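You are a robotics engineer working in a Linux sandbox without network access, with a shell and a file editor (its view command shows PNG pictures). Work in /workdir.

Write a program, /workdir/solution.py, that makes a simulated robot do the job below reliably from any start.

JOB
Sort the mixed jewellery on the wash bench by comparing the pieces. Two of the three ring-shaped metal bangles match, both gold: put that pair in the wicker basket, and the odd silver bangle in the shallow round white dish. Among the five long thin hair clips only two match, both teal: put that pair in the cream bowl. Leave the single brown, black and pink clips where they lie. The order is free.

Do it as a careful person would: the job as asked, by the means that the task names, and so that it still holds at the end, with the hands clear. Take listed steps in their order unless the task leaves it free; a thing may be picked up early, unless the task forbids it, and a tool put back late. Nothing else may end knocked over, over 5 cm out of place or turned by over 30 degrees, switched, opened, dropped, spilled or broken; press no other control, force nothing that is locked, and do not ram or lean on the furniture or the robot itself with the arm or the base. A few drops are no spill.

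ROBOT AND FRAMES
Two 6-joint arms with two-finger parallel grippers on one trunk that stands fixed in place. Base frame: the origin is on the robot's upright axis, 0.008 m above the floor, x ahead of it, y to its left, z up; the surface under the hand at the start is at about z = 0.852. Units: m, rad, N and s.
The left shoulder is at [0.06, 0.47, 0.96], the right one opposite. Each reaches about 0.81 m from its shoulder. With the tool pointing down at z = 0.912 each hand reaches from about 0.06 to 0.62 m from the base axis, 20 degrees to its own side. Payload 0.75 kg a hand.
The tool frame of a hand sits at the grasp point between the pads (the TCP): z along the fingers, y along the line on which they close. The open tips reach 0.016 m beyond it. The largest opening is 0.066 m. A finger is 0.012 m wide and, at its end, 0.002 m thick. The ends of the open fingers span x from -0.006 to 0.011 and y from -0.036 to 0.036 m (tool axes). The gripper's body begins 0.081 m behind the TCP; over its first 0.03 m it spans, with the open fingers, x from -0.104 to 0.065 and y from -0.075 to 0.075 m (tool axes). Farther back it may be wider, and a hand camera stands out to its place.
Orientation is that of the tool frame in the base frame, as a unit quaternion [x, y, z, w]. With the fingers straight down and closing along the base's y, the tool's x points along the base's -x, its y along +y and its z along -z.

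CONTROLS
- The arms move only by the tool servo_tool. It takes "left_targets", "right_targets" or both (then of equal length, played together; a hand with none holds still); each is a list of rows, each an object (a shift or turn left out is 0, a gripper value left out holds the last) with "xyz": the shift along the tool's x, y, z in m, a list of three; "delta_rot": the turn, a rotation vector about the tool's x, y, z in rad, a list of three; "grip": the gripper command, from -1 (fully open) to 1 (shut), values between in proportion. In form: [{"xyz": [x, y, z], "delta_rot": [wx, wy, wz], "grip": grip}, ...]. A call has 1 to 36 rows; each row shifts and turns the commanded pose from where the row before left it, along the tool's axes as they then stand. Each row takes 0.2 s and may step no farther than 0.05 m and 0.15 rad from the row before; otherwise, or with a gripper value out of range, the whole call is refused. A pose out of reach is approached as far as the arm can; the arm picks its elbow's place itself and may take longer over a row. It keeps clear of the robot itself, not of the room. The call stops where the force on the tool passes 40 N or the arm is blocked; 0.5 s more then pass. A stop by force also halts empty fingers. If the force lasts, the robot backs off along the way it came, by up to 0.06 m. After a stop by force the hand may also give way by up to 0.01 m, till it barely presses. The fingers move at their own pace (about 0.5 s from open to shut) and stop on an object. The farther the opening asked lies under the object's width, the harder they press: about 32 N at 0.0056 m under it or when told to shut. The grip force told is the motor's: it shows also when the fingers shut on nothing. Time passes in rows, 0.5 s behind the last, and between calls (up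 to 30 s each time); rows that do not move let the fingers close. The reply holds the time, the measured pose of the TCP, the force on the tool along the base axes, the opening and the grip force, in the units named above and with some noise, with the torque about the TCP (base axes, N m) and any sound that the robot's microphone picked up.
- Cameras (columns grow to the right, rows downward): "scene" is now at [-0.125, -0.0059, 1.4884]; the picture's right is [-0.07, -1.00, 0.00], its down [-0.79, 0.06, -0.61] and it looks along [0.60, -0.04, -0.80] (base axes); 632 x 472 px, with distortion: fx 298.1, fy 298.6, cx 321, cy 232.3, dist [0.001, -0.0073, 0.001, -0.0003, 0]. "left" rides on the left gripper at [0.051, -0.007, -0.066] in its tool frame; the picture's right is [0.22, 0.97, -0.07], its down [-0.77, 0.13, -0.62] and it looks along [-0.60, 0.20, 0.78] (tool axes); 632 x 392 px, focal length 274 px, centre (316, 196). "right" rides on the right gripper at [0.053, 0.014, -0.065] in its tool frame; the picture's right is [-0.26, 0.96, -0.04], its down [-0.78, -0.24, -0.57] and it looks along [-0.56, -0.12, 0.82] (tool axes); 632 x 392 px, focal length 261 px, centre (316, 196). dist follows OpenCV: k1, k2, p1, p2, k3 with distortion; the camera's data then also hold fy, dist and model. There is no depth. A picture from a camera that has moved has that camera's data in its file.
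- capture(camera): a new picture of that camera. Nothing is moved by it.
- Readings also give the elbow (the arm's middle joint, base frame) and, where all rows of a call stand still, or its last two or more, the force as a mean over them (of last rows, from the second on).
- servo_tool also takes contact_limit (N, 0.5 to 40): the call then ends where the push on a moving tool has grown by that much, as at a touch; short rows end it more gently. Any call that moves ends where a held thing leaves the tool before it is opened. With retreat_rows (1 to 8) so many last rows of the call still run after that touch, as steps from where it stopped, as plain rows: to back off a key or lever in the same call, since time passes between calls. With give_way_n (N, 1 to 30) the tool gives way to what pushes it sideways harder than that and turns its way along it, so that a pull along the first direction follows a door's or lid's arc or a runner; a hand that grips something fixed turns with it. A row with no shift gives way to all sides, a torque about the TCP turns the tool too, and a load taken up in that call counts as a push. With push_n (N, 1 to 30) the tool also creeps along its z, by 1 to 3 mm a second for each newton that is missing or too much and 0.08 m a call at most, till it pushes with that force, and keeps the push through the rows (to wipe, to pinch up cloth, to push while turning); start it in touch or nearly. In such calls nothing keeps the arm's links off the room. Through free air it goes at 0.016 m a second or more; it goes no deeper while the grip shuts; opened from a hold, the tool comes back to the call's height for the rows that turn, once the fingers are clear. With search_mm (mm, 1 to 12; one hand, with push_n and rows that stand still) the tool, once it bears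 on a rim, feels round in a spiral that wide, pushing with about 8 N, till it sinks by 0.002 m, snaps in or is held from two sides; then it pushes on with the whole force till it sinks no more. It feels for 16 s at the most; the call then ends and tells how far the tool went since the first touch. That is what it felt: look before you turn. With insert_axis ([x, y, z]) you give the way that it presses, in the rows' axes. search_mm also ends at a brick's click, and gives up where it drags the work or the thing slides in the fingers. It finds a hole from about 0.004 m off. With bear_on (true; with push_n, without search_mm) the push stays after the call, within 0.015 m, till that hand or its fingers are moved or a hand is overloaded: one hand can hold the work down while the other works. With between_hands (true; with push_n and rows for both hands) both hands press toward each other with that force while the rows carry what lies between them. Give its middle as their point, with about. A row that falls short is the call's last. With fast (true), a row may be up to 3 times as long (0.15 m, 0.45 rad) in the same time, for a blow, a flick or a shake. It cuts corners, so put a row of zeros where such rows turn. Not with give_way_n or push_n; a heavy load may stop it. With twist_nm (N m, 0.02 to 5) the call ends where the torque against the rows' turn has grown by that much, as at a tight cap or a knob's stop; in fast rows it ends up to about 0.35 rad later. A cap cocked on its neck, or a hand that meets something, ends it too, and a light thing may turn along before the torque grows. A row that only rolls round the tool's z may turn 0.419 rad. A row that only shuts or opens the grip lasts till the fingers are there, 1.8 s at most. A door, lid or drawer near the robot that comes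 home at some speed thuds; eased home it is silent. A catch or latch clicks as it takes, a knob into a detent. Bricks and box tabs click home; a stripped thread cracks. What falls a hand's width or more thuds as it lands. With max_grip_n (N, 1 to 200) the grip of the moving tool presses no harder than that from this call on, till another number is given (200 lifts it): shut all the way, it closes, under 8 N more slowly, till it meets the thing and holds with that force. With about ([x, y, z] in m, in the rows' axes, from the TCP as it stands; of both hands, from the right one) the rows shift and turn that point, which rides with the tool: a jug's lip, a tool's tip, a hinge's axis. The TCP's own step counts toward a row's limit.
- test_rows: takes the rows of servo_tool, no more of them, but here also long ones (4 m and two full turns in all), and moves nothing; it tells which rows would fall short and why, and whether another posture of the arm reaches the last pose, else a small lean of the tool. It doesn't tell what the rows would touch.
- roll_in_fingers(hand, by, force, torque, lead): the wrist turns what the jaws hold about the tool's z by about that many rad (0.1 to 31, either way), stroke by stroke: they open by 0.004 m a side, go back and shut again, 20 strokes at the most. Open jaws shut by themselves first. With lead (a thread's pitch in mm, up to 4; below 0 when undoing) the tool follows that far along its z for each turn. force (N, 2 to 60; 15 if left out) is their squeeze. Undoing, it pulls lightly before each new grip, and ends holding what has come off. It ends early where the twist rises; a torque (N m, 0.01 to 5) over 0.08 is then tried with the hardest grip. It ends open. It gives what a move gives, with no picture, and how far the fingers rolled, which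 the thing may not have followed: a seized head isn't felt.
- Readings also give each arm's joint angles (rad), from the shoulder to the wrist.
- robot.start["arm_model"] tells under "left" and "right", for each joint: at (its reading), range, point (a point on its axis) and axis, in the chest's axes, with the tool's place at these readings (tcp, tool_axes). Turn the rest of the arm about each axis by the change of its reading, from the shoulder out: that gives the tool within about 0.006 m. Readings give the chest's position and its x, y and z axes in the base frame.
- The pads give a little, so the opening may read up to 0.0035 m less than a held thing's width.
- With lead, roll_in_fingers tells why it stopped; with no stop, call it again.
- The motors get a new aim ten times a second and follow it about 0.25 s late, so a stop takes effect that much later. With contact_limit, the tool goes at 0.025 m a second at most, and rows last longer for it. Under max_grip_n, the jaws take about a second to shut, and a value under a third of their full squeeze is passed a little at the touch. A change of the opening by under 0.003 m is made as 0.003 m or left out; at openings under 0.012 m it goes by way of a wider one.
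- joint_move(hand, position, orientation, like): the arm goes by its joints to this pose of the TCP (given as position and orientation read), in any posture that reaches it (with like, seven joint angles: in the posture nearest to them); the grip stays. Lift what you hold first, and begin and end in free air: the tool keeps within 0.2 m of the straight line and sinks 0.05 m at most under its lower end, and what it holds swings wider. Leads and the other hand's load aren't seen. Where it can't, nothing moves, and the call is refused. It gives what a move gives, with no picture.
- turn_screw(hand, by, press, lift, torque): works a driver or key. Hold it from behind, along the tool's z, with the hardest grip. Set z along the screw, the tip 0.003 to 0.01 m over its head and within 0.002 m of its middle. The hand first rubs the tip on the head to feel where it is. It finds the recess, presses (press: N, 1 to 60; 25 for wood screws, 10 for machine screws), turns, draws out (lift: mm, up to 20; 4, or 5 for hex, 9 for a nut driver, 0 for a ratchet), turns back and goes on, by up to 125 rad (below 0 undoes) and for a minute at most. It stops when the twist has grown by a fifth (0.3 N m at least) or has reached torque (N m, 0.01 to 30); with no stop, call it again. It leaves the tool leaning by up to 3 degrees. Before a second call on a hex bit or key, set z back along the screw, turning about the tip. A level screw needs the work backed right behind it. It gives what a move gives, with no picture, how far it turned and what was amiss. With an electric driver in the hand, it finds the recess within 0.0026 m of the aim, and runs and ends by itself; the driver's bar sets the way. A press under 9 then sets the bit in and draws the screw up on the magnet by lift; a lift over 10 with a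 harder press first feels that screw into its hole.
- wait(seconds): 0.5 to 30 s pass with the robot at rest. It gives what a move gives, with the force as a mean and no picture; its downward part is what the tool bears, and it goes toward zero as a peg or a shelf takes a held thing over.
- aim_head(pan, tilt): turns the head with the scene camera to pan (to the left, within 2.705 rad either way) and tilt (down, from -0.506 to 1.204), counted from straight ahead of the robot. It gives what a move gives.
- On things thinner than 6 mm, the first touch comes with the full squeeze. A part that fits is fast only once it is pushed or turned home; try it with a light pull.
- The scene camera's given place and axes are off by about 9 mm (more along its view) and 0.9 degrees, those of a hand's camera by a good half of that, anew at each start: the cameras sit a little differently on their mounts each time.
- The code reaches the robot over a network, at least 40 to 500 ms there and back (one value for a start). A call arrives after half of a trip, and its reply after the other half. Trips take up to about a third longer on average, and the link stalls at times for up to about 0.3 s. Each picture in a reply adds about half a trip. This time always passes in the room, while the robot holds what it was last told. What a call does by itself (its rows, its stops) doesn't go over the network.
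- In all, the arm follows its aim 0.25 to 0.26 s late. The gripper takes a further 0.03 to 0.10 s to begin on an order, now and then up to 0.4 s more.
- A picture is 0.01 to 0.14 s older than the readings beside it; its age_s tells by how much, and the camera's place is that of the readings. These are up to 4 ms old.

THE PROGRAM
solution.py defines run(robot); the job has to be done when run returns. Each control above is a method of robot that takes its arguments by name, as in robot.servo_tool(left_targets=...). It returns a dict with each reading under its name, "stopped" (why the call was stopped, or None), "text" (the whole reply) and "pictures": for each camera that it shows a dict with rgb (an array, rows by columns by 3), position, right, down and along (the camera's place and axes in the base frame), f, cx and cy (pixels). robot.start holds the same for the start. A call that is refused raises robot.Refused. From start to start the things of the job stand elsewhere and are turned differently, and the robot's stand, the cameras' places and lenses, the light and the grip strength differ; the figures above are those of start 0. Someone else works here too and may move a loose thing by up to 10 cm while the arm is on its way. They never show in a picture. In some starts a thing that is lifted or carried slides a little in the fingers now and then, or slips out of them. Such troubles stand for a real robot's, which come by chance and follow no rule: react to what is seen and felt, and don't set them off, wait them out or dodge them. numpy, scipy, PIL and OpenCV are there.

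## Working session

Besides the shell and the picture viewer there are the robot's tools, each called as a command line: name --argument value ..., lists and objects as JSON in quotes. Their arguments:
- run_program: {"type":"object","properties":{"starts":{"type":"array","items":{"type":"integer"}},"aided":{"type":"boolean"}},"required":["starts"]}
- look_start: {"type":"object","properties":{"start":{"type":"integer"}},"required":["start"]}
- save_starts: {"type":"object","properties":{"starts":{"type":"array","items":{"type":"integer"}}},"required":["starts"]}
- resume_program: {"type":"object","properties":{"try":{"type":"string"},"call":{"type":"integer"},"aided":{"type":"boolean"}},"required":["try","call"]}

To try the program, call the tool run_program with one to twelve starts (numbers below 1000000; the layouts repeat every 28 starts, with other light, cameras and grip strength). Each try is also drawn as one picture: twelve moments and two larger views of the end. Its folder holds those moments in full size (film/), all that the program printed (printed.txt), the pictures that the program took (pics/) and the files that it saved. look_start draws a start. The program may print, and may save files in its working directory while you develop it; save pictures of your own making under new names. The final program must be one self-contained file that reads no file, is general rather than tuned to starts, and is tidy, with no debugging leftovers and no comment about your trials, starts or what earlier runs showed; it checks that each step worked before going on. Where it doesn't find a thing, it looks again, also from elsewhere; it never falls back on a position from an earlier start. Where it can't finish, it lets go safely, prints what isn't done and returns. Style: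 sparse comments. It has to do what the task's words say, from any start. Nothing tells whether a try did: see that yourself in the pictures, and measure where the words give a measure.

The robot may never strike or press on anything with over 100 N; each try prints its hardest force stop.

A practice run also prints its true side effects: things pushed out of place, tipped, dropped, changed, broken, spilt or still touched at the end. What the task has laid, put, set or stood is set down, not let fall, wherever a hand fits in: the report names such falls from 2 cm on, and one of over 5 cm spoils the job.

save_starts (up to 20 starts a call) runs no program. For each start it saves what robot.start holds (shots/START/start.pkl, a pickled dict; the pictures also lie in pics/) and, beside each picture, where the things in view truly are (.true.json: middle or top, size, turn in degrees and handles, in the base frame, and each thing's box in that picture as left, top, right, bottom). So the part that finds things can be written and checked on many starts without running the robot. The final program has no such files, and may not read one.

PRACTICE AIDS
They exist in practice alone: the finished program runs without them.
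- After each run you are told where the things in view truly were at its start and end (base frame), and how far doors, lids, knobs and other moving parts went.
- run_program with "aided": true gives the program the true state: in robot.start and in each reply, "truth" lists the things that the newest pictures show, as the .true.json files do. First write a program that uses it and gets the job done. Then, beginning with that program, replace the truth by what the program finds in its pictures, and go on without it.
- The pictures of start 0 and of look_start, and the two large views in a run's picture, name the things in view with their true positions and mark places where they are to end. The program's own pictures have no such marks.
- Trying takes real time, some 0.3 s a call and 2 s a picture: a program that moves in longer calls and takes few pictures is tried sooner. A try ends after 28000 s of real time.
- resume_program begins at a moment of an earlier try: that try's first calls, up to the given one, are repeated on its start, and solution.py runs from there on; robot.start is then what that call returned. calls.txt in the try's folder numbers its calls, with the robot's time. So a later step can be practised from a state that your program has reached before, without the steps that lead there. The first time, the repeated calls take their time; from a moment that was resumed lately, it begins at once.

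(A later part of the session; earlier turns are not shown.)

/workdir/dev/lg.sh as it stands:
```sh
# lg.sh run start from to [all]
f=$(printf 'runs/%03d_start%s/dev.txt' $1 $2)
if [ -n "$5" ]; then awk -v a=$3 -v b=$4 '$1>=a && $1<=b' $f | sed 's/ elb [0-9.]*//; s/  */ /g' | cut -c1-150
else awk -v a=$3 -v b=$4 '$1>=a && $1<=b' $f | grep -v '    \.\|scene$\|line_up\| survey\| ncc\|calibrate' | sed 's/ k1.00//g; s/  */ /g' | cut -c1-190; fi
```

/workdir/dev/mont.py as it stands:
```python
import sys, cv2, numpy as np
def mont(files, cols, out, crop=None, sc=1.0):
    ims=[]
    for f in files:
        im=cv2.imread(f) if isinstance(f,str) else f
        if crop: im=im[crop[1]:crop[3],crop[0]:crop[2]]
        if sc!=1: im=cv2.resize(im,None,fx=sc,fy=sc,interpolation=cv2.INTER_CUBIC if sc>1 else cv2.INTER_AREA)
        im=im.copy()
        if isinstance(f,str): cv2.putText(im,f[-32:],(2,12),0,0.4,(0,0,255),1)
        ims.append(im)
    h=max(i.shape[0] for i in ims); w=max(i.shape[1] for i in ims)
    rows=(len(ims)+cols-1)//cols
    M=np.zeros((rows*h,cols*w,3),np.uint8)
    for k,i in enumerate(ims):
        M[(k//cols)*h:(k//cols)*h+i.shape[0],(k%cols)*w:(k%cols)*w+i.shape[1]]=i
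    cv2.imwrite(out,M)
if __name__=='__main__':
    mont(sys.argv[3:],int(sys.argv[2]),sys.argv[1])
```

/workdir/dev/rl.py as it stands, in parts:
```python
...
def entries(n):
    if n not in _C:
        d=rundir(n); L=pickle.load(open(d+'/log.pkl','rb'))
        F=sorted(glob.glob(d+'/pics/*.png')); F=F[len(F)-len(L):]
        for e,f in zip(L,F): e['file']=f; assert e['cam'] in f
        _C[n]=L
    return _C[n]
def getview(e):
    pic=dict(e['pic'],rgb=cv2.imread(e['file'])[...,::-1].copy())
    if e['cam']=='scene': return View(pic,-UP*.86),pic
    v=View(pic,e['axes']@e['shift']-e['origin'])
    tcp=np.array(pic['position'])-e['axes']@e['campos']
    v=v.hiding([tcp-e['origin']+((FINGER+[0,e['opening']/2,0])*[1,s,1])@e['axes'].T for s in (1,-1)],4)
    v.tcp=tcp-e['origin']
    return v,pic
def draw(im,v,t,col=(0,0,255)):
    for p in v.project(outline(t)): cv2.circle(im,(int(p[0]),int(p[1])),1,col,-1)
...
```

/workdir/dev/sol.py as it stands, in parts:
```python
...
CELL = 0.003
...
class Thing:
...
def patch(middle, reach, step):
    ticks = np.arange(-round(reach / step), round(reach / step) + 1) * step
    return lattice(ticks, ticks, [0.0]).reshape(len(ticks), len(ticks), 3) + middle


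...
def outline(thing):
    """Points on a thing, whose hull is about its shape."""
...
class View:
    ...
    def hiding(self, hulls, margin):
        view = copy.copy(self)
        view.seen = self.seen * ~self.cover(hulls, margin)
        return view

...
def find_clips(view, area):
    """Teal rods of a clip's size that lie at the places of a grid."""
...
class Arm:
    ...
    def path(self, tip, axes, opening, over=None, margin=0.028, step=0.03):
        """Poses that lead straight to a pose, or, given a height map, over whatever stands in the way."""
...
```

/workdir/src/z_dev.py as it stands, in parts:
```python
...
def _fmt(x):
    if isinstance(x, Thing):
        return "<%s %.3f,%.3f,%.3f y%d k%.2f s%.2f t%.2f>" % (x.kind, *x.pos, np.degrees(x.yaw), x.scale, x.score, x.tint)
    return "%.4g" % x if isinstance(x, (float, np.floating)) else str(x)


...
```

run_program --starts '[110,111,112,113,114,115,128,129]' --aided true

```text
start 110: the program ran to its end; ended at 440 s after 401 calls; force stops 0; side effects: none; picture: runs/034_start110/film.png
truly, at the start (base frame, m): bangle middle [0.499, 0.38, 0.867], turned 178.0 degrees; guest basket top [0.444, 0.202, 0.867], turned -6.0 degrees; bangle middle [0.386, 0.372, 0.867], turned 0.0 degrees; hair clip middle [0.494, -0.14, 0.862], turned -75.0 degrees; salts bowl top [0.436, -0.01, 0.866], turned -83.0 degrees; hair clip middle [0.325, -0.211, 0.862], turned 25.0 degrees; bangle middle [0.559, 0.003, 0.867], turned 81.0 degrees; spare soap dish top [0.626, 0.147, 0.865], turned -98.0 degrees; hair clip middle [0.516, 0.47, 0.862], turned 47.0 degrees; hair clip middle [0.313, 0.014, 0.862], turned 118.0 degrees; hair clip jaw middle [0.314, 0.012, 0.87], turned to -0.0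 degrees (shut 0.0, open 19.0); guest basket middle [0.444, 0.202, 0.885], turned -6.0 degrees; salts bowl middle [0.436, -0.01, 0.888], turned -83.0 degrees; hair clip jaw middle [0.323, -0.212, 0.87], turned to -0.0 degrees (shut 0.0, open 19.0); hair clip jaw middle [0.423, -0.164, 0.87], turned to -0.0 degrees (shut 0.0, open 19.0); hair clip jaw middle [0.493, -0.137, 0.87], turned to -0.0 degrees (shut 0.0, open 19.0)
truly, at the end (base frame, m): bangle middle [0.487, 0.183, 0.873], turned 162.0 degrees; guest basket top [0.444, 0.202, 0.867], turned -6.0 degrees; bangle middle [0.407, 0.195, 0.873], turned -57.0 degrees; hair clip middle [0.424, -0.019, 0.893], turned -88.0 degrees; salts bowl top [0.43, -0.018, 0.866], turned -75.0 degrees; bangle middle [0.625, 0.143, 0.872], turned 94.0 degrees; spare soap dish top [0.626, 0.147, 0.865], turned -98.0 degrees; hair clip middle [0.42, -0.162, 0.862], turned 147.0 degrees; hair clip middle [0.516, 0.47, 0.862], turned 47.0 degrees; hair clip middle [0.313, 0.014, 0.862], turned 118.0 degrees; hair clip jaw middle [0.514, 0.468, 0.87], turned to -0.0 degrees (shut 0.0, open 19.0); monday lid middle [0.525, -0.503, 0.878], turned to -0.0 degrees (shut 0.0, open 120.0); tuesday lid middle [0.524, -0.524, 0.878], turned to -0.0 degrees (shut 0.0, open 120.0); wednesday lid middle [0.522, -0.544, 0.878], turned to -0.0 degrees (shut 0.0, open 120.0); thursday lid middle [0.521, -0.565, 0.878], turned to -0.0 degrees (shut 0.0, open 120.0); hand lotion pump middle [0.6, -0.381, 1.027], slid to -0.0 (shut 0.0, open 0.013)
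truly, parts that move: hair clip jaw turns from 0 (shut) to 19 (open) degrees: -0 at the start, -0 to -0 on the way, -0 at the end; hair clip jaw turns from 0 (shut) to 19 (open) degrees: -0 at the start, -0 to -0 on the way, -0 at the end; hair clip jaw turns from 0 (shut) to 19 (open) degrees: -0 at the start, -0 to -0 on the way, -0 at the end; hair clip jaw turns from 0 (shut) to 19 (open) degrees: -0 at the start, -0 to -0 on the way, -0 at the end; hair clip jaw turns from 0 (shut) to 19 (open) degrees: -0 at the start, -0 to -0 on the way, -0 at the end; wednesday lid turns from 0 (shut) to 120 (open) degrees: -0 at the start, -0 to -0 on the way, -0 at the end; hand lotion pump slides from 0 (shut) to 13 (open) mm: -0 at the start, -0 to -0 on the way, -0 at the end; thursday lid turns from 0 (shut) to 120 (open) degrees: -0 at the start, -0 to -0 on the way, -0 at the end
A move ended early: practice drop
The teal clip slipped out of the fingers.
A move ended early: stopped in row 3 (right hand): the held thing left the tool; the commanded pose is now the measured one
The teal clip slipped out of the fingers.
A move ended early: practice drop
The silver bangle slipped out of the fingers.
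All five pieces are sorted.

start 111: the program ran to its end; ended at 390 s after 367 calls; force stops 0; side effects: none; picture: runs/034_start111/film.png
truly, at the start (base frame, m): bangle middle [0.449, 0.235, 0.866], turned -171.0 degrees; guest basket top [0.359, 0.041, 0.866], turned -179.0 degrees; bangle middle [0.311, 0.236, 0.866], turned -62.0 degrees; hair clip middle [0.428, -0.273, 0.862], turned 52.0 degrees; salts bowl top [0.355, -0.143, 0.865], turned 170.0 degrees; hair clip middle [0.249, -0.188, 0.862], turned -94.0 degrees; bangle middle [0.479, -0.116, 0.866], turned -100.0 degrees; spare soap dish top [0.555, 0.076, 0.864], turned -103.0 degrees; hair clip middle [0.344, -0.39, 0.862], turned -58.0 degrees; hair clip middle [0.342, 0.457, 0.862], turned 86.0 degrees; hair clip middle [0.271, -0.093, 0.862], turned -94.0 degrees; hair clip jaw middle [0.271, -0.09, 0.869], turned to -0.0 degrees (shut 0.0, open 19.0); salts bowl middle [0.355, -0.143, 0.887], turned 170.0 degrees; hair clip jaw middle [0.249, -0.185, 0.869], turned to -0.0 degrees (shut 0.0, open 19.0); guest basket middle [0.359, 0.041, 0.885], turned -179.0 degrees; hair clip jaw middle [0.426, -0.276, 0.869], turned to -0.0 degrees (shut 0.0, open 19.0)
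truly, at the end (base frame, m): bangle middle [0.404, 0.062, 0.872], turned -155.0 degrees; guest basket top [0.359, 0.041, 0.866], turned -179.0 degrees; bangle middle [0.324, 0.048, 0.872], turned -96.0 degrees; hair clip middle [0.355, -0.149, 0.882], turned 56.0 degrees; salts bowl top [0.36, -0.145, 0.865], turned 165.0 degrees; hair clip middle [0.366, -0.147, 0.898], turned -89.0 degrees; bangle middle [0.551, 0.076, 0.871], turned -171.0 degrees; spare soap dish top [0.555, 0.076, 0.864], turned -103.0 degrees; hair clip middle [0.344, -0.39, 0.862], turned -58.0 degrees; hair clip middle [0.342, 0.457, 0.862], turned 86.0 degrees; hair clip middle [0.271, -0.093, 0.862], turned -94.0 degrees; hair clip jaw middle [0.342, 0.454, 0.869], turned to -0.0 degrees (shut 0.0, open 19.0); hair clip jaw middle [0.343, -0.388, 0.869], turned to -0.0 degrees (shut 0.0, open 19.0); hand lotion pump middle [0.557, -0.471, 1.027], slid to -0.0 (shut 0.0, open 0.013); hand lotion bottle middle [0.557, -0.463, 0.93], turned -4.0 degrees; monday lid middle [0.488, -0.597, 0.877], turned to -0.0 degrees (shut 0.0, open 120.0)
truly, parts that move: hair clip jaw turns from 0 (shut) to 19 (open) degrees: -0 at the start, -0 to -0 on the way, -0 at the end; hair clip jaw turns from 0 (shut) to 19 (open) degrees: -0 at the start, -0 to -0 on the way, -0 at the end; hair clip jaw turns from 0 (shut) to 19 (open) degrees: -0 at the start, -0 to -0 on the way, -0 at the end; hair clip jaw turns from 0 (shut) to 19 (open) degrees: -0 at the start, -0 to -0 on the way, -0 at the end; hair clip jaw turns from 0 (shut) to 19 (open) degrees: -0 at the start, -0 to -0 on the way, -0 at the end; hand lotion pump slides from 0 (shut) to 13 (open) mm: -0 at the start, -0 to -0 on the way, -0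 at the end; soap blanks drawer slides from 0 (shut) to 328 (open) mm: 0 at the start, 0 to 0 on the way, 0 at the end; hair clip jaw turns from 0 (shut) to 19 (open) degrees: -0 at the start, -0 to -0 on the way, -0 at the end
A move ended early: practice drop
The gold bangle slipped out of the fingers.
A move ended early: practice drop
The teal clip slipped out of the fingers.
A move ended early: practice drop
The silver bangle slipped out of the fingers.
All five pieces are sorted.

start 112: the program ran to its end; ended at 301 s after 295 calls; force stops 0; side effects: none; picture: runs/034_start112/film.png
truly, at the start (base frame, m): bangle middle [0.42, 0.227, 0.858], turned -9.0 degrees; guest basket top [0.344, 0.047, 0.858], turned -176.0 degrees; bangle middle [0.292, 0.182, 0.858], turned -50.0 degrees; hair clip middle [0.316, -0.321, 0.854], turned -97.0 degrees; salts bowl top [0.332, -0.147, 0.857], turned 28.0 degrees; hair clip middle [0.388, -0.324, 0.854], turned -82.0 degrees; bangle middle [0.479, -0.177, 0.858], turned 92.0 degrees; spare soap dish top [0.528, -0.011, 0.857], turned -82.0 degrees; hair clip middle [0.241, -0.313, 0.854], turned 177.0 degrees; hair clip middle [0.483, 0.365, 0.854], turned -79.0 degrees; hair clip middle [0.247, -0.218, 0.854], turned 112.0 degrees; salts bowl middle [0.332, -0.147, 0.879], turned 28.0 degrees; guest basket middle [0.344, 0.047, 0.877], turned -176.0 degrees; hair clip jaw middle [0.248, -0.221, 0.861], turned to -0.0 degrees (shut 0.0, open 19.0); hair clip jaw middle [0.317, -0.318, 0.861], turned to -0.0 degrees (shut 0.0, open 19.0); hair clip jaw middle [0.244, -0.313, 0.861], turned to -0.0 degrees (shut 0.0, open 19.0)
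truly, at the end (base frame, m): bangle middle [0.393, 0.04, 0.864], turned 39.0 degrees; guest basket top [0.344, 0.048, 0.858], turned -176.0 degrees; bangle middle [0.309, 0.049, 0.864], turned -77.0 degrees; hair clip middle [0.332, -0.152, 0.879], turned -103.0 degrees; salts bowl top [0.331, -0.15, 0.857], turned 28.0 degrees; hair clip middle [0.325, -0.156, 0.889], turned -58.0 degrees; bangle middle [0.531, -0.009, 0.863], turned 101.0 degrees; spare soap dish top [0.528, -0.011, 0.857], turned -82.0 degrees; hair clip middle [0.241, -0.313, 0.854], turned 177.0 degrees; hair clip middle [0.483, 0.365, 0.854], turned -79.0 degrees; hair clip middle [0.247, -0.218, 0.854], turned 112.0 degrees; hair clip jaw middle [0.244, -0.313, 0.861], turned to -0.0 degrees (shut 0.0, open 19.0); hand lotion pump middle [0.545, -0.53, 1.019], slid to -0.0 (shut 0.0, open 0.013); pot lid middle [0.499, -0.369, 0.896], turned -93.0 degrees; hair clip jaw middle [0.248, -0.221, 0.861], turned to -0.0 degrees (shut 0.0, open 19.0); hair clip jaw middle [0.483, 0.368, 0.861], turned to -0.0 degrees (shut 0.0, open 19.0)
truly, parts that move: hair clip jaw turns from 0 (shut) to 19 (open) degrees: -0 at the start, -0 to -0 on the way, -0 at the end; hair clip jaw turns from 0 (shut) to 19 (open) degrees: -0 at the start, -0 to -0 on the way, -0 at the end; hair clip jaw turns from 0 (shut) to 19 (open) degrees: -0 at the start, -0 to -0 on the way, -0 at the end; hair clip jaw turns from 0 (shut) to 19 (open) degrees: -0 at the start, -0 to -0 on the way, -0 at the end; hand lotion pump slides from 0 (shut) to 13 (open) mm: -0 at the start, -0 to -0 on the way, -0 at the end; hair clip jaw turns from 0 (shut) to 19 (open) degrees: -0 at the start, -0 to -0 on the way, -0 at the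 end; soap blanks drawer slides from 0 (shut) to 328 (open) mm: 0 at the start, 0 to 0 on the way, 0 at the end; hair clip jaw turns from 0 (shut) to 19 (open) degrees: -0 at the start, -0 to -0 on the way, -0 at the end
A move ended early: practice drop
The teal clip slipped out of the fingers.
All five pieces are sorted.

start 113: the program ran to its end; ended at 718 s after 424 calls; force stops 0; side effects: none; picture: runs/034_start113/film.png
truly, at the start (base frame, m): bangle middle [0.411, 0.268, 0.863], turned 8.0 degrees; guest basket top [0.385, 0.043, 0.863], turned -9.0 degrees; bangle middle [0.314, 0.286, 0.863], turned -37.0 degrees; hair clip middle [0.44, -0.303, 0.859], turned 74.0 degrees; salts bowl top [0.364, -0.139, 0.862], turned -132.0 degrees; hair clip middle [0.257, -0.292, 0.859], turned -80.0 degrees; bangle middle [0.526, -0.114, 0.863], turned 15.0 degrees; spare soap dish top [0.593, 0.031, 0.861], turned -158.0 degrees; hair clip middle [0.351, -0.369, 0.859], turned 92.0 degrees; hair clip middle [0.393, 0.328, 0.859], turned -15.0 degrees; hair clip middle [0.279, -0.17, 0.859], turned -100.0 degrees; salts bowl middle [0.364, -0.139, 0.883], turned -132.0 degrees; hair clip jaw middle [0.279, -0.167, 0.866], turned to -0.0 degrees (shut 0.0, open 19.0); guest basket middle [0.385, 0.043, 0.883], turned -9.0 degrees; hair clip jaw middle [0.256, -0.289, 0.866], turned to -0.0 degrees (shut 0.0, open 19.0); hair clip jaw middle [0.44, -0.306, 0.866], turned to -0.0 degrees (shut 0.0, open 19.0)
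truly, at the end (base frame, m): bangle middle [0.35, 0.035, 0.869], turned -99.0 degrees; guest basket top [0.385, 0.028, 0.863], turned -5.0 degrees; bangle middle [0.435, 0.037, 0.869], turned -54.0 degrees; hair clip middle [0.362, -0.139, 0.883], turned 41.0 degrees; salts bowl top [0.364, -0.139, 0.862], turned -132.0 degrees; hair clip middle [0.36, -0.146, 0.896], turned -35.0 degrees; bangle middle [0.597, 0.032, 0.868], turned -40.0 degrees; spare soap dish top [0.594, 0.03, 0.861], turned -159.0 degrees; hair clip middle [0.351, -0.369, 0.859], turned 92.0 degrees; hair clip middle [0.393, 0.328, 0.859], turned -15.0 degrees; hair clip middle [0.279, -0.17, 0.859], turned -100.0 degrees; hair clip jaw middle [0.351, -0.372, 0.866], turned to -0.0 degrees (shut 0.0, open 19.0); hair clip jaw middle [0.39, 0.329, 0.866], turned to -0.0 degrees (shut 0.0, open 19.0); hand lotion pump middle [0.572, -0.522, 1.024], slid to -0.0 (shut 0.0, open 0.013); pot lid middle [0.523, -0.361, 0.899], turned -92.0 degrees; hand balm pot middle [0.523, -0.361, 0.879], turned -92.0 degrees
truly, parts that move: hair clip jaw turns from 0 (shut) to 19 (open) degrees: -0 at the start, -0 to -0 on the way, -0 at the end; hair clip jaw turns from 0 (shut) to 19 (open) degrees: -0 at the start, -0 to -0 on the way, -0 at the end; hair clip jaw turns from 0 (shut) to 19 (open) degrees: -0 at the start, -0 to -0 on the way, -0 at the end; hair clip jaw turns from 0 (shut) to 19 (open) degrees: -0 at the start, -0 to -0 on the way, -0 at the end; hair clip jaw turns from 0 (shut) to 19 (open) degrees: -0 at the start, -0 to -0 on the way, -0 at the end; hand lotion pump slides from 0 (shut) to 13 (open) mm: -0 at the start, -0 to -0 on the way, -0 at the end; soap blanks drawer slides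 from 0 (shut) to 328 (open) mm: 0 at the start, 0 to 0 on the way, 0 at the end; hair clip jaw turns from 0 (shut) to 19 (open) degrees: -0 at the start, -0 to -0 on the way, -0 at the end
A move ended early: practice drop
The gold bangle slipped out of the fingers.
A move ended early: practice drop
The teal clip slipped out of the fingers.
A move ended early: practice drop
The silver bangle slipped out of the fingers.
All five pieces are sorted.

start 114: the program ran to its end; ended at 567 s after 435 calls; force stops 0; side effects: none; picture: runs/034_start114/film.png
truly, at the start (base frame, m): bangle middle [0.46, 0.237, 0.866], turned -171.0 degrees; guest basket top [0.368, 0.079, 0.866], turned 176.0 degrees; bangle middle [0.369, 0.275, 0.866], turned -99.0 degrees; hair clip middle [0.31, -0.36, 0.862], turned -144.0 degrees; salts bowl top [0.363, -0.142, 0.865], turned 163.0 degrees; hair clip middle [0.373, -0.238, 0.862], turned -15.0 degrees; bangle middle [0.5, -0.196, 0.866], turned -159.0 degrees; spare soap dish top [0.579, -0.021, 0.864], turned -92.0 degrees; hair clip middle [0.267, -0.47, 0.862], turned 86.0 degrees; hair clip middle [0.32, 0.365, 0.862], turned 95.0 degrees; hair clip middle [0.284, -0.203, 0.862], turned -85.0 degrees; hair clip jaw middle [0.283, -0.2, 0.869], turned to -0.0 degrees (shut 0.0, open 19.0); salts bowl middle [0.363, -0.142, 0.886], turned 163.0 degrees; guest basket middle [0.368, 0.079, 0.886], turned 176.0 degrees; hair clip jaw middle [0.371, -0.237, 0.869], turned to -0.0 degrees (shut 0.0, open 19.0); hair clip jaw middle [0.312, -0.358, 0.869], turned to -0.0 degrees (shut 0.0, open 19.0)
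truly, at the end (base frame, m): bangle middle [0.412, 0.091, 0.872], turned -160.0 degrees; guest basket top [0.368, 0.079, 0.866], turned 176.0 degrees; bangle middle [0.327, 0.075, 0.872], turned -125.0 degrees; hair clip middle [0.358, -0.164, 0.895], turned -116.0 degrees; salts bowl top [0.361, -0.144, 0.865], turned 161.0 degrees; hair clip middle [0.362, -0.139, 0.889], turned -25.0 degrees; bangle middle [0.578, -0.022, 0.871], turned -151.0 degrees; spare soap dish top [0.579, -0.021, 0.864], turned -92.0 degrees; hair clip middle [0.267, -0.47, 0.862], turned 86.0 degrees; hair clip middle [0.32, 0.365, 0.862], turned 95.0 degrees; hair clip middle [0.284, -0.203, 0.862], turned -85.0 degrees; hair clip jaw middle [0.267, -0.472, 0.869], turned to -0.0 degrees (shut 0.0, open 19.0); hair clip jaw middle [0.32, 0.363, 0.869], turned to -0.0 degrees (shut 0.0, open 19.0); hand lotion pump middle [0.553, -0.539, 1.027], slid to -0.0 (shut 0.0, open 0.013); pot lid middle [0.512, -0.377, 0.904], turned -95.0 degrees; hair clip jaw middle [0.283, -0.2, 0.869], turned to -0.0 degrees (shut 0.0, open 19.0)
truly, parts that move: hair clip jaw turns from 0 (shut) to 19 (open) degrees: -0 at the start, -0 to -0 on the way, -0 at the end; hair clip jaw turns from 0 (shut) to 19 (open) degrees: -0 at the start, -0 to -0 on the way, -0 at the end; hair clip jaw turns from 0 (shut) to 19 (open) degrees: -0 at the start, -0 to -0 on the way, -0 at the end; hair clip jaw turns from 0 (shut) to 19 (open) degrees: -0 at the start, -0 to -0 on the way, -0 at the end; hair clip jaw turns from 0 (shut) to 19 (open) degrees: -0 at the start, -0 to -0 on the way, -0 at the end; hand lotion pump slides from 0 (shut) to 13 (open) mm: -0 at the start, -0 to -0 on the way, -0 at the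 end; soap blanks drawer slides from 0 (shut) to 328 (open) mm: 0 at the start, 0 to 0 on the way, 0 at the end; hair clip jaw turns from 0 (shut) to 19 (open) degrees: -0 at the start, -0 to -0 on the way, -0 at the end
A move ended early: practice drop
The teal clip slipped out of the fingers.
A move ended early: practice drop
The silver bangle slipped out of the fingers.
A move ended early: stopped in row 3 (right hand): the held thing left the tool; the commanded pose is now the measured one
The teal clip slipped out of the fingers.
A move ended early: stopped in row 4 (right hand): the held thing left the tool; the commanded pose is now the measured one
The silver bangle slipped out of the fingers.
All five pieces are sorted.

start 115: the program ran to its end; ended at 300 s after 307 calls; force stops 1, the hardest at 40 N; side effects: none; picture: runs/034_start115/film.png
truly, at the start (base frame, m): bangle middle [0.445, 0.312, 0.868], turned 2.0 degrees; guest basket top [0.374, 0.117, 0.869], turned -1.0 degrees; bangle middle [0.297, 0.365, 0.868], turned 86.0 degrees; hair clip middle [0.403, -0.204, 0.864], turned -83.0 degrees; salts bowl top [0.362, -0.073, 0.867], turned -99.0 degrees; hair clip middle [0.347, -0.16, 0.864], turned 13.0 degrees; bangle middle [0.497, -0.092, 0.868], turned -165.0 degrees; spare soap dish top [0.571, 0.06, 0.867], turned -89.0 degrees; hair clip middle [0.31, -0.306, 0.864], turned -176.0 degrees; hair clip middle [0.365, 0.393, 0.864], turned 80.0 degrees; hair clip middle [0.285, -0.047, 0.864], turned 88.0 degrees; hair clip jaw middle [0.285, -0.05, 0.872], turned to -0.0 degrees (shut 0.0, open 19.0); salts bowl middle [0.362, -0.073, 0.889], turned -99.0 degrees; guest basket middle [0.374, 0.117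, 0.888], turned -1.0 degrees; hair clip jaw middle [0.345, -0.161, 0.872], turned to -0.0 degrees (shut 0.0, open 19.0); hair clip jaw middle [0.402, -0.201, 0.872], turned to -0.0 degrees (shut 0.0, open 19.0)
truly, at the end (base frame, m): bangle middle [0.416, 0.108, 0.875], turned -12.0 degrees; guest basket top [0.374, 0.117, 0.869], turned -1.0 degrees; bangle middle [0.336, 0.11, 0.875], turned 4.0 degrees; hair clip middle [0.366, -0.085, 0.883], turned -91.0 degrees; salts bowl top [0.363, -0.08, 0.867], turned -104.0 degrees; bangle middle [0.574, 0.062, 0.873], turned -169.0 degrees; spare soap dish top [0.572, 0.06, 0.867], turned -89.0 degrees; hair clip middle [0.31, -0.306, 0.864], turned -176.0 degrees; hair clip middle [0.365, 0.393, 0.864], turned 80.0 degrees; hair clip middle [0.285, -0.047, 0.864], turned 88.0 degrees; hair clip jaw middle [0.364, 0.39, 0.872], turned to -0.0 degrees (shut 0.0, open 19.0); hair clip jaw middle [0.313, -0.306, 0.872], turned to -0.0 degrees (shut 0.0, open 19.0); hand lotion pump middle [0.581, -0.441, 1.029], slid to -0.0 (shut 0.0, open 0.013); wooden spatula middle [0.526, 0.439, 0.864], turned -87.0 degrees; monday lid middle [0.519, -0.567, 0.881], turned to -0.0 degrees (shut 0.0, open 120.0); tuesday lid middle [0.52, -0.588, 0.881], turned to -0.0 degrees (shut 0.0, open 120.0)
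truly, parts that move: hair clip jaw turns from 0 (shut) to 19 (open) degrees: -0 at the start, -0 to -0 on the way, -0 at the end; hair clip jaw turns from 0 (shut) to 19 (open) degrees: -0 at the start, -0 to -0 on the way, -0 at the end; hair clip jaw turns from 0 (shut) to 19 (open) degrees: -0 at the start, -0 to -0 on the way, -0 at the end; hair clip jaw turns from 0 (shut) to 19 (open) degrees: -0 at the start, -0 to -0 on the way, -0 at the end; hair clip jaw turns from 0 (shut) to 19 (open) degrees: -0 at the start, -0 to -0 on the way, -0 at the end; hand lotion pump slides from 0 (shut) to 13 (open) mm: -0 at the start, -0 to -0 on the way, -0 at the end; monday lid turns from 0 (shut) to 120 (open) degrees: -0 at the start, -0 to -0 on the way, -0 at the end; soap blanks drawer slides from 0 (shut) to 328 (open) mm: 0 at the start, 0 to 0 on the way, 0 at the end
A move ended early: practice drop
The gold bangle slipped out of the fingers.
A move ended early: practice drop
All five pieces are sorted.

start 128: the program ran to its end; ended at 394 s after 342 calls; force stops 0; side effects: none; picture: runs/034_start128/film.png
truly, at the start (base frame, m): bangle middle [0.405, 0.333, 0.875], turned 41.0 degrees; guest basket top [0.336, 0.143, 0.875], turned 5.0 degrees; bangle middle [0.282, 0.358, 0.875], turned -89.0 degrees; hair clip middle [0.377, -0.153, 0.871], turned -21.0 degrees; salts bowl top [0.386, -0.065, 0.874], turned -94.0 degrees; hair clip middle [0.311, -0.251, 0.871], turned 87.0 degrees; bangle middle [0.542, -0.02, 0.875], turned -159.0 degrees; spare soap dish top [0.575, 0.108, 0.873], turned -82.0 degrees; hair clip middle [0.402, 0.478, 0.871], turned -31.0 degrees; hair clip middle [0.311, -0.12, 0.871], turned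 -93.0 degrees; guest basket middle [0.336, 0.143, 0.895], turned 5.0 degrees; hair clip jaw middle [0.312, -0.117, 0.878], turned to -0.0 degrees (shut 0.0, open 19.0); salts bowl middle [0.386, -0.065, 0.896], turned -94.0 degrees; hair clip jaw middle [0.374, -0.152, 0.878], turned to -0.0 degrees (shut 0.0, open 19.0); hair clip jaw middle [0.311, -0.254, 0.878], turned to -0.0 degrees (shut 0.0, open 19.0); water jug middle [0.555, 0.28, 0.932], turned -124.0 degrees
truly, at the end (base frame, m): bangle middle [0.304, 0.129, 0.881], turned 18.0 degrees; guest basket top [0.336, 0.143, 0.875], turned 5.0 degrees; bangle middle [0.384, 0.166, 0.881], turned -123.0 degrees; hair clip middle [0.395, -0.061, 0.905], turned -31.0 degrees; salts bowl top [0.397, -0.055, 0.874], turned -92.0 degrees; hair clip middle [0.395, -0.049, 0.89], turned 76.0 degrees; bangle middle [0.578, 0.109, 0.88], turned -140.0 degrees; spare soap dish top [0.576, 0.108, 0.873], turned -82.0 degrees; hair clip middle [0.402, 0.478, 0.871], turned -31.0 degrees; hair clip middle [0.311, -0.12, 0.871], turned -93.0 degrees; hair clip jaw middle [0.4, 0.479, 0.878], turned to -0.0 degrees (shut 0.0, open 19.0); hair clip jaw middle [0.432, -0.297, 0.878], turned to -0.0 degrees (shut 0.0, open 19.0); wooden spatula middle [0.488, 0.469, 0.871], turned -80.0 degrees; face mask cup middle [0.556, 0.445, 0.899], turned -84.0 degrees; guest basket middle [0.336, 0.143, 0.895], turned 5.0 degrees; water jug middle [0.555, 0.28, 0.932], turned -124.0 degrees
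truly, parts that move: hair clip jaw turns from 0 (shut) to 19 (open) degrees: -0 at the start, -0 to -0 on the way, -0 at the end; hair clip jaw turns from 0 (shut) to 19 (open) degrees: -0 at the start, -0 to -0 on the way, -0 at the end; hair clip jaw turns from 0 (shut) to 19 (open) degrees: -0 at the start, -0 to -0 on the way, -0 at the end; hair clip jaw turns from 0 (shut) to 19 (open) degrees: -0 at the start, -0 to -0 on the way, -0 at the end; hair clip jaw turns from 0 (shut) to 19 (open) degrees: -0 at the start, -0 to -0 on the way, -0 at the end; soap blanks drawer slides from 0 (shut) to 328 (open) mm: 0 at the start, 0 to 0 on the way, 0 at the end; hair clip jaw turns from 0 (shut) to 19 (open) degrees: -0 at the start, -0 to -0 on the way, -0 at the end; hair clip jaw turns from 0 (shut) to 19 (open) degrees: -0 at the start, -0 to -0 on the way, -0 at the end
A move ended early: practice drop
The teal clip slipped out of the fingers.
A move ended early: practice drop
The silver bangle slipped out of the fingers.
All five pieces are sorted.

start 129: the program ran to its end; ended at 411 s after 346 calls; force stops 0; side effects: hair clip was let fall 4 cm into its place; picture: runs/034_start129/film.png
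truly, at the start (base frame, m): bangle middle [0.491, 0.281, 0.867], turned -89.0 degrees; guest basket top [0.395, 0.122, 0.867], turned 175.0 degrees; bangle middle [0.353, 0.285, 0.867], turned -68.0 degrees; hair clip middle [0.535, -0.23, 0.863], turned 19.0 degrees; salts bowl top [0.433, -0.144, 0.866], turned 80.0 degrees; hair clip middle [0.357, -0.359, 0.863], turned 113.0 degrees; bangle middle [0.553, -0.115, 0.867], turned -26.0 degrees; spare soap dish top [0.603, 0.049, 0.866], turned -74.0 degrees; hair clip middle [0.481, -0.328, 0.863], turned -154.0 degrees; hair clip middle [0.313, -0.14, 0.863], turned 86.0 degrees; guest basket middle [0.395, 0.122, 0.887], turned 175.0 degrees; hair clip jaw middle [0.313, -0.143, 0.87], turned to -0.0 degrees (shut 0.0, open 19.0); salts bowl middle [0.433, -0.144, 0.885], turned 80.0 degrees; hair clip jaw middle [0.358, -0.362, 0.87], turned to -0.0 degrees (shut 0.0, open 19.0); hair clip jaw middle [0.483, -0.327, 0.87], turned to -0.0 degrees (shut 0.0, open 19.0); hair clip jaw middle [0.532, -0.231, 0.87], turned to -0.0 degrees (shut 0.0, open 19.0)
truly, at the end (base frame, m): bangle middle [0.435, 0.129, 0.873], turned -63.0 degrees; guest basket top [0.396, 0.122, 0.867], turned 175.0 degrees; bangle middle [0.353, 0.111, 0.873], turned -81.0 degrees; hair clip middle [0.478, -0.181, 0.867], turned 30.0 degrees; salts bowl top [0.433, -0.144, 0.866], turned 80.0 degrees; bangle middle [0.602, 0.05, 0.872], turned 52.0 degrees; spare soap dish top [0.603, 0.049, 0.866], turned -74.0 degrees; hair clip middle [0.481, -0.328, 0.863], turned -154.0 degrees; hair clip middle [0.459, 0.412, 0.863], turned 30.0 degrees; hair clip middle [0.313, -0.14, 0.863], turned 86.0 degrees; hair clip jaw middle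 [0.456, 0.411, 0.87], turned to -0.0 degrees (shut 0.0, open 19.0); hair clip jaw middle [0.483, -0.327, 0.87], turned to -0.0 degrees (shut 0.0, open 19.0); hand lotion pump middle [0.633, -0.476, 1.028], slid to -0.0 (shut 0.0, open 0.013); wooden spatula middle [0.576, 0.403, 0.863], turned -87.0 degrees; hair clip jaw middle [0.313, -0.143, 0.87], turned to -0.0 degrees (shut 0.0, open 19.0); pot lid middle [0.58, -0.317, 0.9], turned -91.0 degrees
truly, parts that move: hair clip jaw turns from 0 (shut) to 19 (open) degrees: -0 at the start, -0 to -0 on the way, -0 at the end; hair clip jaw turns from 0 (shut) to 19 (open) degrees: -0 at the start, -0 to -0 on the way, -0 at the end; hair clip jaw turns from 0 (shut) to 19 (open) degrees: -0 at the start, -0 to -0 on the way, -0 at the end; hair clip jaw turns from 0 (shut) to 19 (open) degrees: -0 at the start, -0 to -0 on the way, -0 at the end; hair clip jaw turns from 0 (shut) to 19 (open) degrees: -0 at the start, -0 to -0 on the way, -0 at the end; hand lotion pump slides from 0 (shut) to 13 (open) mm: -0 at the start, -0 to -0 on the way, -0 at the end; soap blanks drawer slides from 0 (shut) to 328 (open) mm: 0 at the start, 0 to 0 on the way, 0 at the end; hair clip jaw turns from 0 (shut) to 19 (open) degrees: -0 at the start, -0 to -0 on the way, -0 at the end
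A move ended early: practice drop
The teal clip slipped out of the fingers.
A move ended early: stopped in row 7 (right hand): the held thing left the tool; the commanded pose is now the measured one
The teal clip slipped out of the fingers.
A move ended early: practice drop
The silver bangle slipped out of the fingers.
Not done: teal clips seen in the bowl: 1 of 2.
```

```bash
cd /workdir; python3 dev/brief.py 34:129 | cut -c1-200;  python3 dev/brief.py 34:113 | cut -c1-200; python3 dev/brief.py 34:114 | cut -c1-200; python3 dev/brief.py 34:110 | cut -c1-200
```

```text
== runs/034_start129
7 gold 0.357,0.278 l p0 r0 c0.10 .87 .86 .88 T0,-1,4 shut3 rel0.1 set-1,1,-4 .70
59 gold 0.499,0.274 l p10 r0 c0.31 .88 .76 T-1,0,2 shut7 rel0.1 set1,-2,-2 .68
111 teal 0.347,-0.364 r p0 r0 c2.58 .73 NONE give@118.7
123 teal 0.311,-0.454 r p0 r0 c2.13 .73 .79 .76 T-1,1,2 shut10 rel2.0 LOST@157.2
157 teal 0.523,-0.240 r p10 r-8 c4.88 .69 .75 .70 T1,1,1 shut10 rel1.6 STOP@186.0 LOST@190.4
190 teal 0.358,-0.329 r p0 r0 c2.25 .76 .79 .75 T1,0,1 shut10 rel2.2 rim3,3,0(0.77) set1,1,1 cov0.9
237 silver 0.551,-0.125 r p47 r-8 c8.32 .73 .73 T2,0,0 shut4 rel5.6 LOST@282.8
282 silver 0.535,-0.051 l p47 r8 c5.64 .76 .74 T1,-4,4 shut7 rel3.5 rim0,-8,6(0.73) set2,0,1 .80 I0 I0 I2 I1 I1 I1 I0 I0 I0 I1 I0 I0 I0 I1
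== runs/034_start113
6 gold 0.297,0.295 l p10 r0 c0.13 .85
11 gold 0.297,0.295 l p10 r0 c0.13 .84 .84 T-1,1,1 shut6 rel0.1 set1,-2,-1 .78
57 gold 0.395,0.279 l p10 r0 c0.34 .90 .88 T-1,-1,2 shut6 rel0.2 LOST@94.0
94 teal 0.435,-0.293 r p-10 r0 c2.65 .72 .63 T-2,-1,0 shut11 rel1.1 rim2,-4,0(0.61) set1,-2,-1 cov1.3
136 teal 0.252,-0.283 r p-10 r0 c3.61 .78 .75 .69 T1,1,0 shut11 rel3.0 LOST@173.8
173 teal 0.256,-0.284 r p-10 r0 c3.62 .79 .72 T0,-2,0 shut11 rel3.0 rim3,-6,-2(0.44) set2,2,1 cov2.4
219 silver 0.515,-0.101 r p41 r0 c9.69 .86 .83 T-1,1,1 shut5 rel8.3 LOST@260.9
260 silver 0.536,-0.054 r p47 r8 c9.45 .80 .70 NONE give@276.4
281 silver 0.536,-0.054 r p41 r0 c10.3 .81 .74 T-2,3,7 shut3 rel8.0 rim6,-12,-4(0.80) set1,0,1 .65 I1 I2 I1 I1 I0 I0 I0 I0 I0 I0 I1
481 gold 0.348,0.154 l p10 r16 c4.48 .59 NONE give@495.8
501 gold 0.348,0.154 l p0 r0 c4.91 NONE I1 I2 I1 I1 I0 I0 I0 I0 I0 I0 I1
658 gold 0.344,0.148 l p0 r0 c0.84 .78 .73 shut4 nccbasket0.38 rel0.4 set4,-5,3 .80
== runs/034_start114
8 gold 0.376,0.258 l p0 r0 c0.08 .88 .86 T-1,0,3 shut4 rel0.1 set0,-1,-2 .75
69 gold 0.467,0.221 l p10 r0 c0.38 .87 NONE give@77.5
83 gold 0.484,0.300 l p10 r0 c0.27 .87 .82 T-1,0,2 shut7 rel0.2 set1,-1,1 .64
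147 teal 0.315,-0.363 r p0 r0 c1.35 .85
151 teal 0.315,-0.363 r p0 r0 c1.34 .77 .65 .71 T-1,1,0 shut11 rel1.3 LOST@192.7
192 teal 0.333,-0.271 r p0 r0 c1.78 .66 .57 .59 T1,1,1 shut12 rel1.6 rim1,1,3(0.47) set1,1,1 cov0.6
252 teal 0.375,-0.244 r p-10 r0 c5.36 .66 .46 .39 give@264.4
269 teal 0.374,-0.245 r p10 r0 c5.80 .45
284 silver 0.503,-0.206 r p35 r0 c4.20 .88 .76 T2,2,2 shut4 rel3.0 LOST@325.4
325 silver 0.509,-0.201 r p35 r0 c4.21 .79 .73 T3,1,38
350 teal 0.375,-0.245 r p-10 r8 c6.51 .64 .59 T3,2,0 shut11 STOP@388.2 LOST@392.5
392 silver 0.509,-0.201 r p35 r0 c4.23 .87 .77 T0,0,1 shut4 rel3.0 STOP@432.8 LOST@437.7
437 silver 0.507,-0.197 r p35 r0 c4.21 .87 .73 T1,1,1 shut7 rel3.0 rim-2,4,2(0.87) set0,1,1 .79
499 teal 0.378,-0.233 r p-20 r8 c6.49 .73 .55 .60 T-1,0,-3 shut11 rel3.2 rim8,-6,0(0.39) set2,0,-1 cov1.9
== runs/034_start110
7 gold 0.407,0.407 l p0 r0 c0.19 .88
13 gold 0.407,0.407 l p0 r0 c0.16 .85 .83 T-1,0,1 shut4 rel0.2 set0,-1,0 .82
64 gold 0.525,0.418 l p10 r0 c0.36 .86 NONE give@72.7
77 gold 0.430,0.398 l p0 r0 c0.25 .85 .81 T-2,0,1 shut7 rel0.2 set1,0,2 .75
126 teal 0.339,-0.194 r p10 r0 c1.53 .84 .74 .76 T-1,1,-3 shut12 rel1.1 rim2,0,-10(0.57) set0,1,0 cov1.3
177 teal 0.515,-0.120 r p0 r-8 c5.67 .85 .77 .70 T-1,1,-4 shut12 rel4.3 LOST@217.8
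217 teal 0.532,-0.118 r p10 r-8 c6.17 .78 .63 .56 T-1,1,-2 shut12 STOP@251.8 LOST@257.4
257 teal 0.548,-0.117 r p10 r-8 c6.35 .81 .67 .59 T1,1,-2 shut12 rel3.7 rim2,-6,-8(0.37) set0,1,1 cov2.1
316 silver 0.585,0.027 l p41 r-8 c5.17 .83 .76 T3,-2,-1 shut8 rel3.1 LOST@359.1
359 silver 0.593,0.082 l p28 r0 c4.39 .81 .68 T1,-1,32
381 silver 0.593,0.082 l p28 r-8 c4.86 .81 .72 T2,0,3 shut4 rel2.8 rim-2,4,-2(0.83) set1,0,-2 .85
```

```bash
cd /workdir && sh dev/lg.sh 34 129 157 192 | cut -c1-170; sh dev/lg.sh 34 129 330 420 | grep -B1 inspect | grep -v '^--' | cut -c1-150 | head -12; sh dev/lg.sh 34 129 180 187 a
```

```text
 157.2 LOST
 157.2 grasp <teal 0.523,-0.240,0.000 y19 s0.69 t-0.02> right 10 -8 0.032 4.889 bowl
 161.8 pic 27 right {clip 0.527,-0.239,-0.001 y19 t0} {clip 0.473,-0.337,-0.001 y-154 t0} {bowl 0.425,-0.153,-0.001 y80 t0}
 161.8 spot <teal 0.515,-0.233,0.000 y19 s0.69 t0.00> <teal 0.630,-0.211,0.000 y84 s0.48 t-0.32>
 164.4 pic 28 right {clip 0.535,-0.246,-0.001 y19 t0} {clip 0.481,-0.344,-0.001 y-154 t0}
 164.4 spot <teal 0.529,-0.244,0.000 y19 s0.75 t-0.00>
 165.5 pic 29 right {clip 0.529,-0.242,-0.001 y19 t0} {clip 0.475,-0.340,-0.001 y-154 t0}
 165.5 spot <teal 0.524,-0.240,0.000 y19 s0.70 t0.00>
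 174.6 touch [0.0011 0.001 0.0007]
 181.9 shut 0.0101
 183.1 release 1.621 [0. 0. 0.032] [-10. 0.]
 190.4 LOST
 190.4 grasp <teal 0.358,-0.329,0.000 y148 s0.67 t-0.02> right 0 0 0.032 2.256 bowl
 343.5 pic 53 right {clip 0.474,-0.189,-0.001 y30 t90} {clip 0.424,-0.152,0.004 y170 t19} {bowl 0.429,-0.152,-0.001 y80 t0}
 343.5 inspect [ 0.4169 -0.1501 0. ] 1
 346.0 pic 54 right {clip 0.474,-0.190,-0.001 y30 t90} {clip 0.424,-0.153,0.004 y170 t19} {bowl 0.429,-0.153,-0.001 y80 t0}
 346.0 inspect [ 0.5269 -0.1501 0. ] 1
 353.1 pic 55 left {ngle 0.435,0.124,0.005 y-63 t0} {ngle 0.353,0.106,0.005 y-81 t0}
 353.1 inspect [0.3951 0.1123 0. ] <silver 0.441,0.126,0.006 y0 s0.77 t-0.04> <silver 0.358,0.110,0.006 y0 s0.65 t-0.11> 1
 356.6 pic 56 left {ngle 0.436,0.122,0.005 y-63 t0}
 356.6 inspect [0.5051 0.1123 0. ] <silver 0.437,0.125,0.006 y0 s0.72 t-0.04> 1
 359.3 pic 57 left {ngle 0.435,0.121,0.005 y-63 t0} {ngle 0.602,0.042,0.004 y52 t0} {dish 0.603,0.041,-0.001 y-74 t0}
 359.3 inspect [0.5947 0.036 0. ] <silver 0.606,0.039,0.006 y0 s0.83 t-0.02> 1
 370.4 pic 58 left {ngle 0.603,0.040,0.004 y52 t0} {dish 0.604,0.039,-0.001 y-74 t0}
 370.4 inspect [0.7047 0.036 0. ] <silver 0.609,0.033,0.006 y0 s0.85 t-0.05> 1
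 180.6 . r 1 [ 0.5248 -0.2288 0.863 ] lag [1.5 1.1 2.2] F [-20.2, -11.3, 5.3] 0.0187 
 181.9 . r 2 [ 0.5257 -0.2284 0.864 ] lag [2.3 1.4 3.2] F [-18.2, -11.1, 4.6] 0.0101 
 181.9 shut 0.0101
 183.1 . r 3 [ 0.522 -0.2306 0.8809] lag [ -0.7 -0.4 -22.6] F [-2.0, -0.9, -9.4] 0.0101 
 183.1 pic 30 scene
 183.1 ncc bowl 0.9893 0.9885
 183.1 release 1.621 [0. 0. 0.032] [-10. 0.]
 186.0 . r 9 [ 0.4456 -0.1638 0.9253] lag [ 31.4 -21.4 2.5] F [-2.6, -1.1, -0.7] 0 stopped in row 7 (right hand): the held thing left the tool; the co
```

```bash
cd /workdir && grep " pic " runs/034_start129/dev.txt | sed -n 31,40p | cut -c1-170; python3 dev/rl.py 34:129 53 54 36 37
```

```text
 183.1   pic 30 scene
 190.4   pic 31 scene
 194.2   pic 32 right {clip 0.358,-0.333,-0.001 y150 t0}
 196.8   pic 33 right {clip 0.363,-0.342,-0.001 y150 t0}
 197.9   pic 34 right {clip 0.359,-0.334,-0.001 y150 t0}
 218.9   pic 35 scene
 222.2   pic 36 scene
 222.2   pic 37 right {clip 0.472,-0.191,-0.001 y30 t90} {clip 0.419,-0.155,0.066 y165 t3} {bowl 0.427,-0.154,-0.001 y80 t0}
 224.6   pic 38 scene
 234.5   pic 39 right {clip 0.470,-0.192,-0.001 y30 t90} {clip 0.420,-0.155,0.004 y170 t19} {clip 0.305,-0.151,-0.001 y86 t0} {bowl 0.425,-0.155,-0.001 y80 t0}
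```

View /workdir/dev/m0.png

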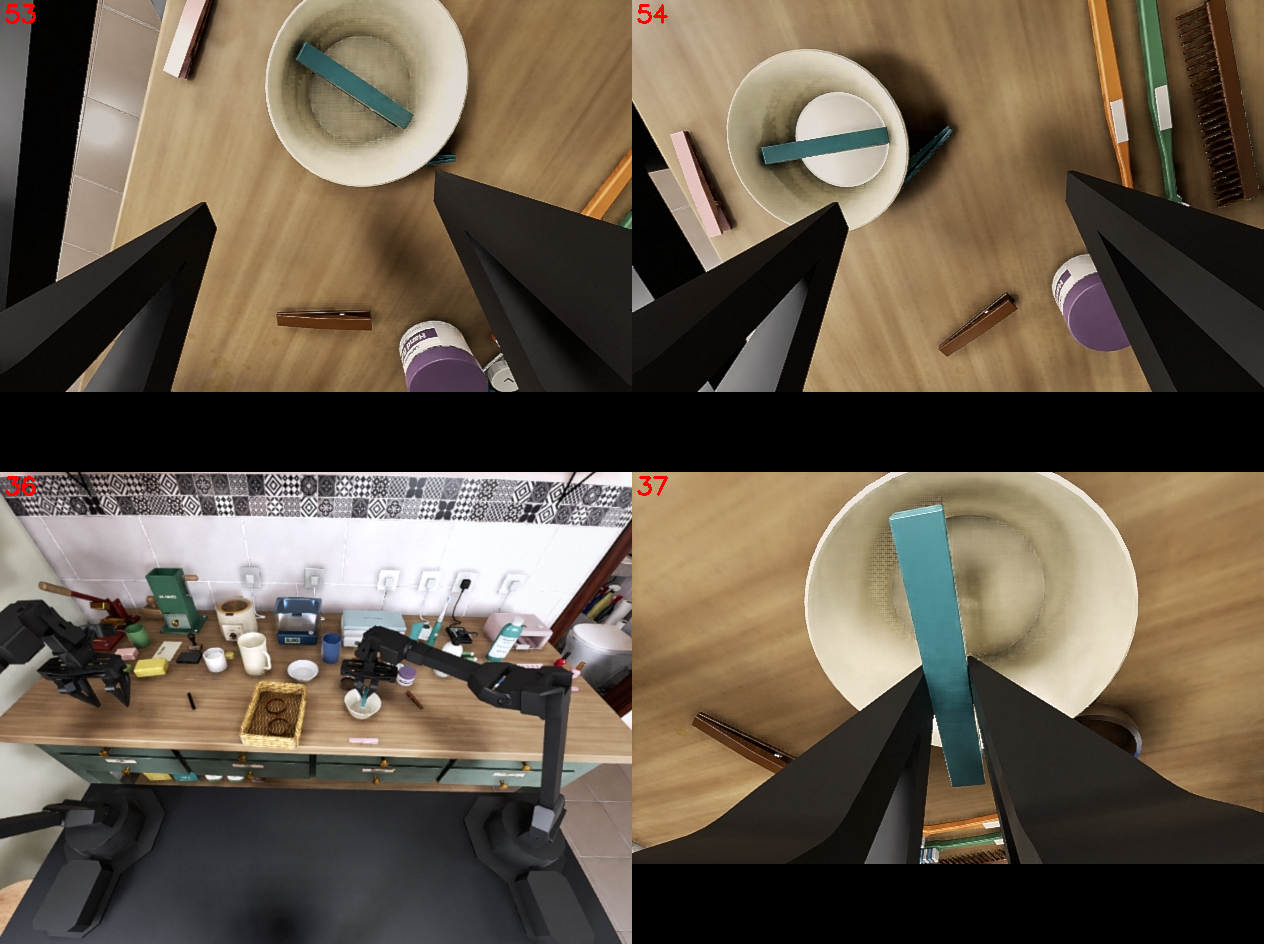

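```bash
cd /workdir && cat > dev/t_x.py <<'E'
import sys; sys.path[:0]=['dev']
from rl import *
L=entries('34:129'); ims=[]
for k,spot in ((53,[.417,-.15,0]),(54,[.527,-.15,0])):
    e=L[k]; v,pic=getview(e)
    bowl=Thing(**e['vessels']['bowl'])
    v2=v.hiding([outline(bowl)],0)
    cl=find_clips(v2,patch(np.array(spot),.13,CELL))
    print(k,[sol._fmt(c) for c in cl], sol._fmt(bowl), v.pos)
    im=cv2.imread(e['file']); im[v.teal]=(0,255,0); im[v2.seen==0]//=2
    for c in cl: draw(im,v,c)
    ims.append(im)
mont(ims,2,'dev/m0.png',sc=1)
E
python3 dev/t_x.py; sh dev/lg.sh 34 113 94 95 | cut -c1-250;  sh dev/lg.sh 34 113 330 520 | cut -c1-170 | grep -v "inspect.*\] 2$" | head -60
```

```text
53 [] <bowl 0.417,-0.150,0.000 y0 k0.93 s0.89 t-0.03> [ 0.4159 -0.1657  0.2386]
54 [] <bowl 0.417,-0.150,0.000 y0 k0.93 s0.89 t-0.03> [ 0.5175 -0.1643  0.2426]
 94.0 LOST
 94.0 grasp <teal 0.435,-0.293,0.000 y80 s0.84 t0.06> right -10 0 0.032 2.658 bowl
 331.3 set True [0.0013 0.0003 0.0006] 0.0034
 336.1 pic 51 right {ngle 0.578,0.052,0.006 y-40 t0} {dish 0.575,0.050,0.001 y-159 t0}
 336.1 spot <silver 0.594,0.047,-0.004 y0 s0.65 t0.00>
 343.9 pic 53 left {ngle 0.343,0.161,-0.013 y6 t62} {ngle 0.422,0.059,0.005 y-57 t0}
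 343.9 inspect [0.3755 0.0509 0. ] <gold 0.427,0.060,0.006 y0 s0.79 t-0.60> 2
 355.1 pic 54 left {ngle 0.421,0.061,0.005 y-57 t0}
 355.1 inspect [0.4855 0.0509 0. ] <gold 0.422,0.059,0.006 y0 s0.84 t-0.40> <silver 0.594,0.049,0.006 y0 s0.81 t-0.04> 2
 374.7 pic 55 left {ngle 0.420,0.062,0.005 y-57 t0} {ngle 0.581,0.047,0.004 y-40 t0} {dish 0.578,0.045,-0.001 y-159 t0}
 374.7 inspect [0.5774 0.0447 0. ] <silver 0.580,0.043,0.006 y0 s0.74 t-0.01> 2
 385.5 pic 56 left {ngle 0.579,0.049,0.004 y-40 t0} {dish 0.576,0.047,-0.001 y-159 t0}
 385.5 inspect [0.6874 0.0447 0. ] <silver 0.580,0.042,0.006 y0 s0.83 t-0.03> 2
 405.3 pic 57 right {clip 0.352,-0.129,0.019 y41 t5} {clip 0.350,-0.136,0.017 y-35 t27} {clip 0.269,-0.160,-0.001 y-100 t0} {bowl 0.354,-0.129,-0.001 y-132 t0}
 418.5 pic 58 right {clip 0.351,-0.127,0.019 y41 t5} {clip 0.349,-0.134,0.017 y-35 t27} {bowl 0.353,-0.127,-0.001 y-132 t0}
 430.4 pic 59 right {clip 0.347,-0.359,-0.001 y92 t0}
 441.0 pic 60 right
 454.7 pic 61 right {clip 0.353,-0.137,0.017 y-35 t27} {clip 0.272,-0.161,-0.001 y-100 t0}
 467.6 pic 62 right
 481.6 pic 63 left {ngle 0.341,0.160,-0.013 y6 t62}
 481.6 inspect [0.3 0.25 0. ] <gold 0.348,0.154,0.000 y0 s0.75 t-0.79> 2
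 481.6 grasp <gold 0.348,0.154,0.000 y0 s0.75 t-0.79> left 10 16 0.026 4.489 basket
 493.2 pic 64 left {ngle 0.342,0.160,-0.013 y6 t62}
 493.2 spot <gold 0.346,0.151,0.009 y0 s0.59 t-0.62>
 495.8 pic 65 left {ngle 0.343,0.159,-0.021 y5 t57}
 495.8 spot
 495.8 give up [ 0.0006 -0.0011 0.0291]
 501.5 grasp <gold 0.348,0.154,0.000 y0 s0.75 t-0.79> left 0 0 0.026 4.914 basket
 506.2 pic 67 left {ngle 0.339,0.155,-0.012 y5 t58}
 506.2 spot
 515.6 pic 69 left {ngle 0.421,0.055,0.005 y-56 t0}
 515.6 inspect [0.3751 0.0459 0. ] <silver 0.422,0.051,0.006 y0 s0.76 t-0.08> 2
```

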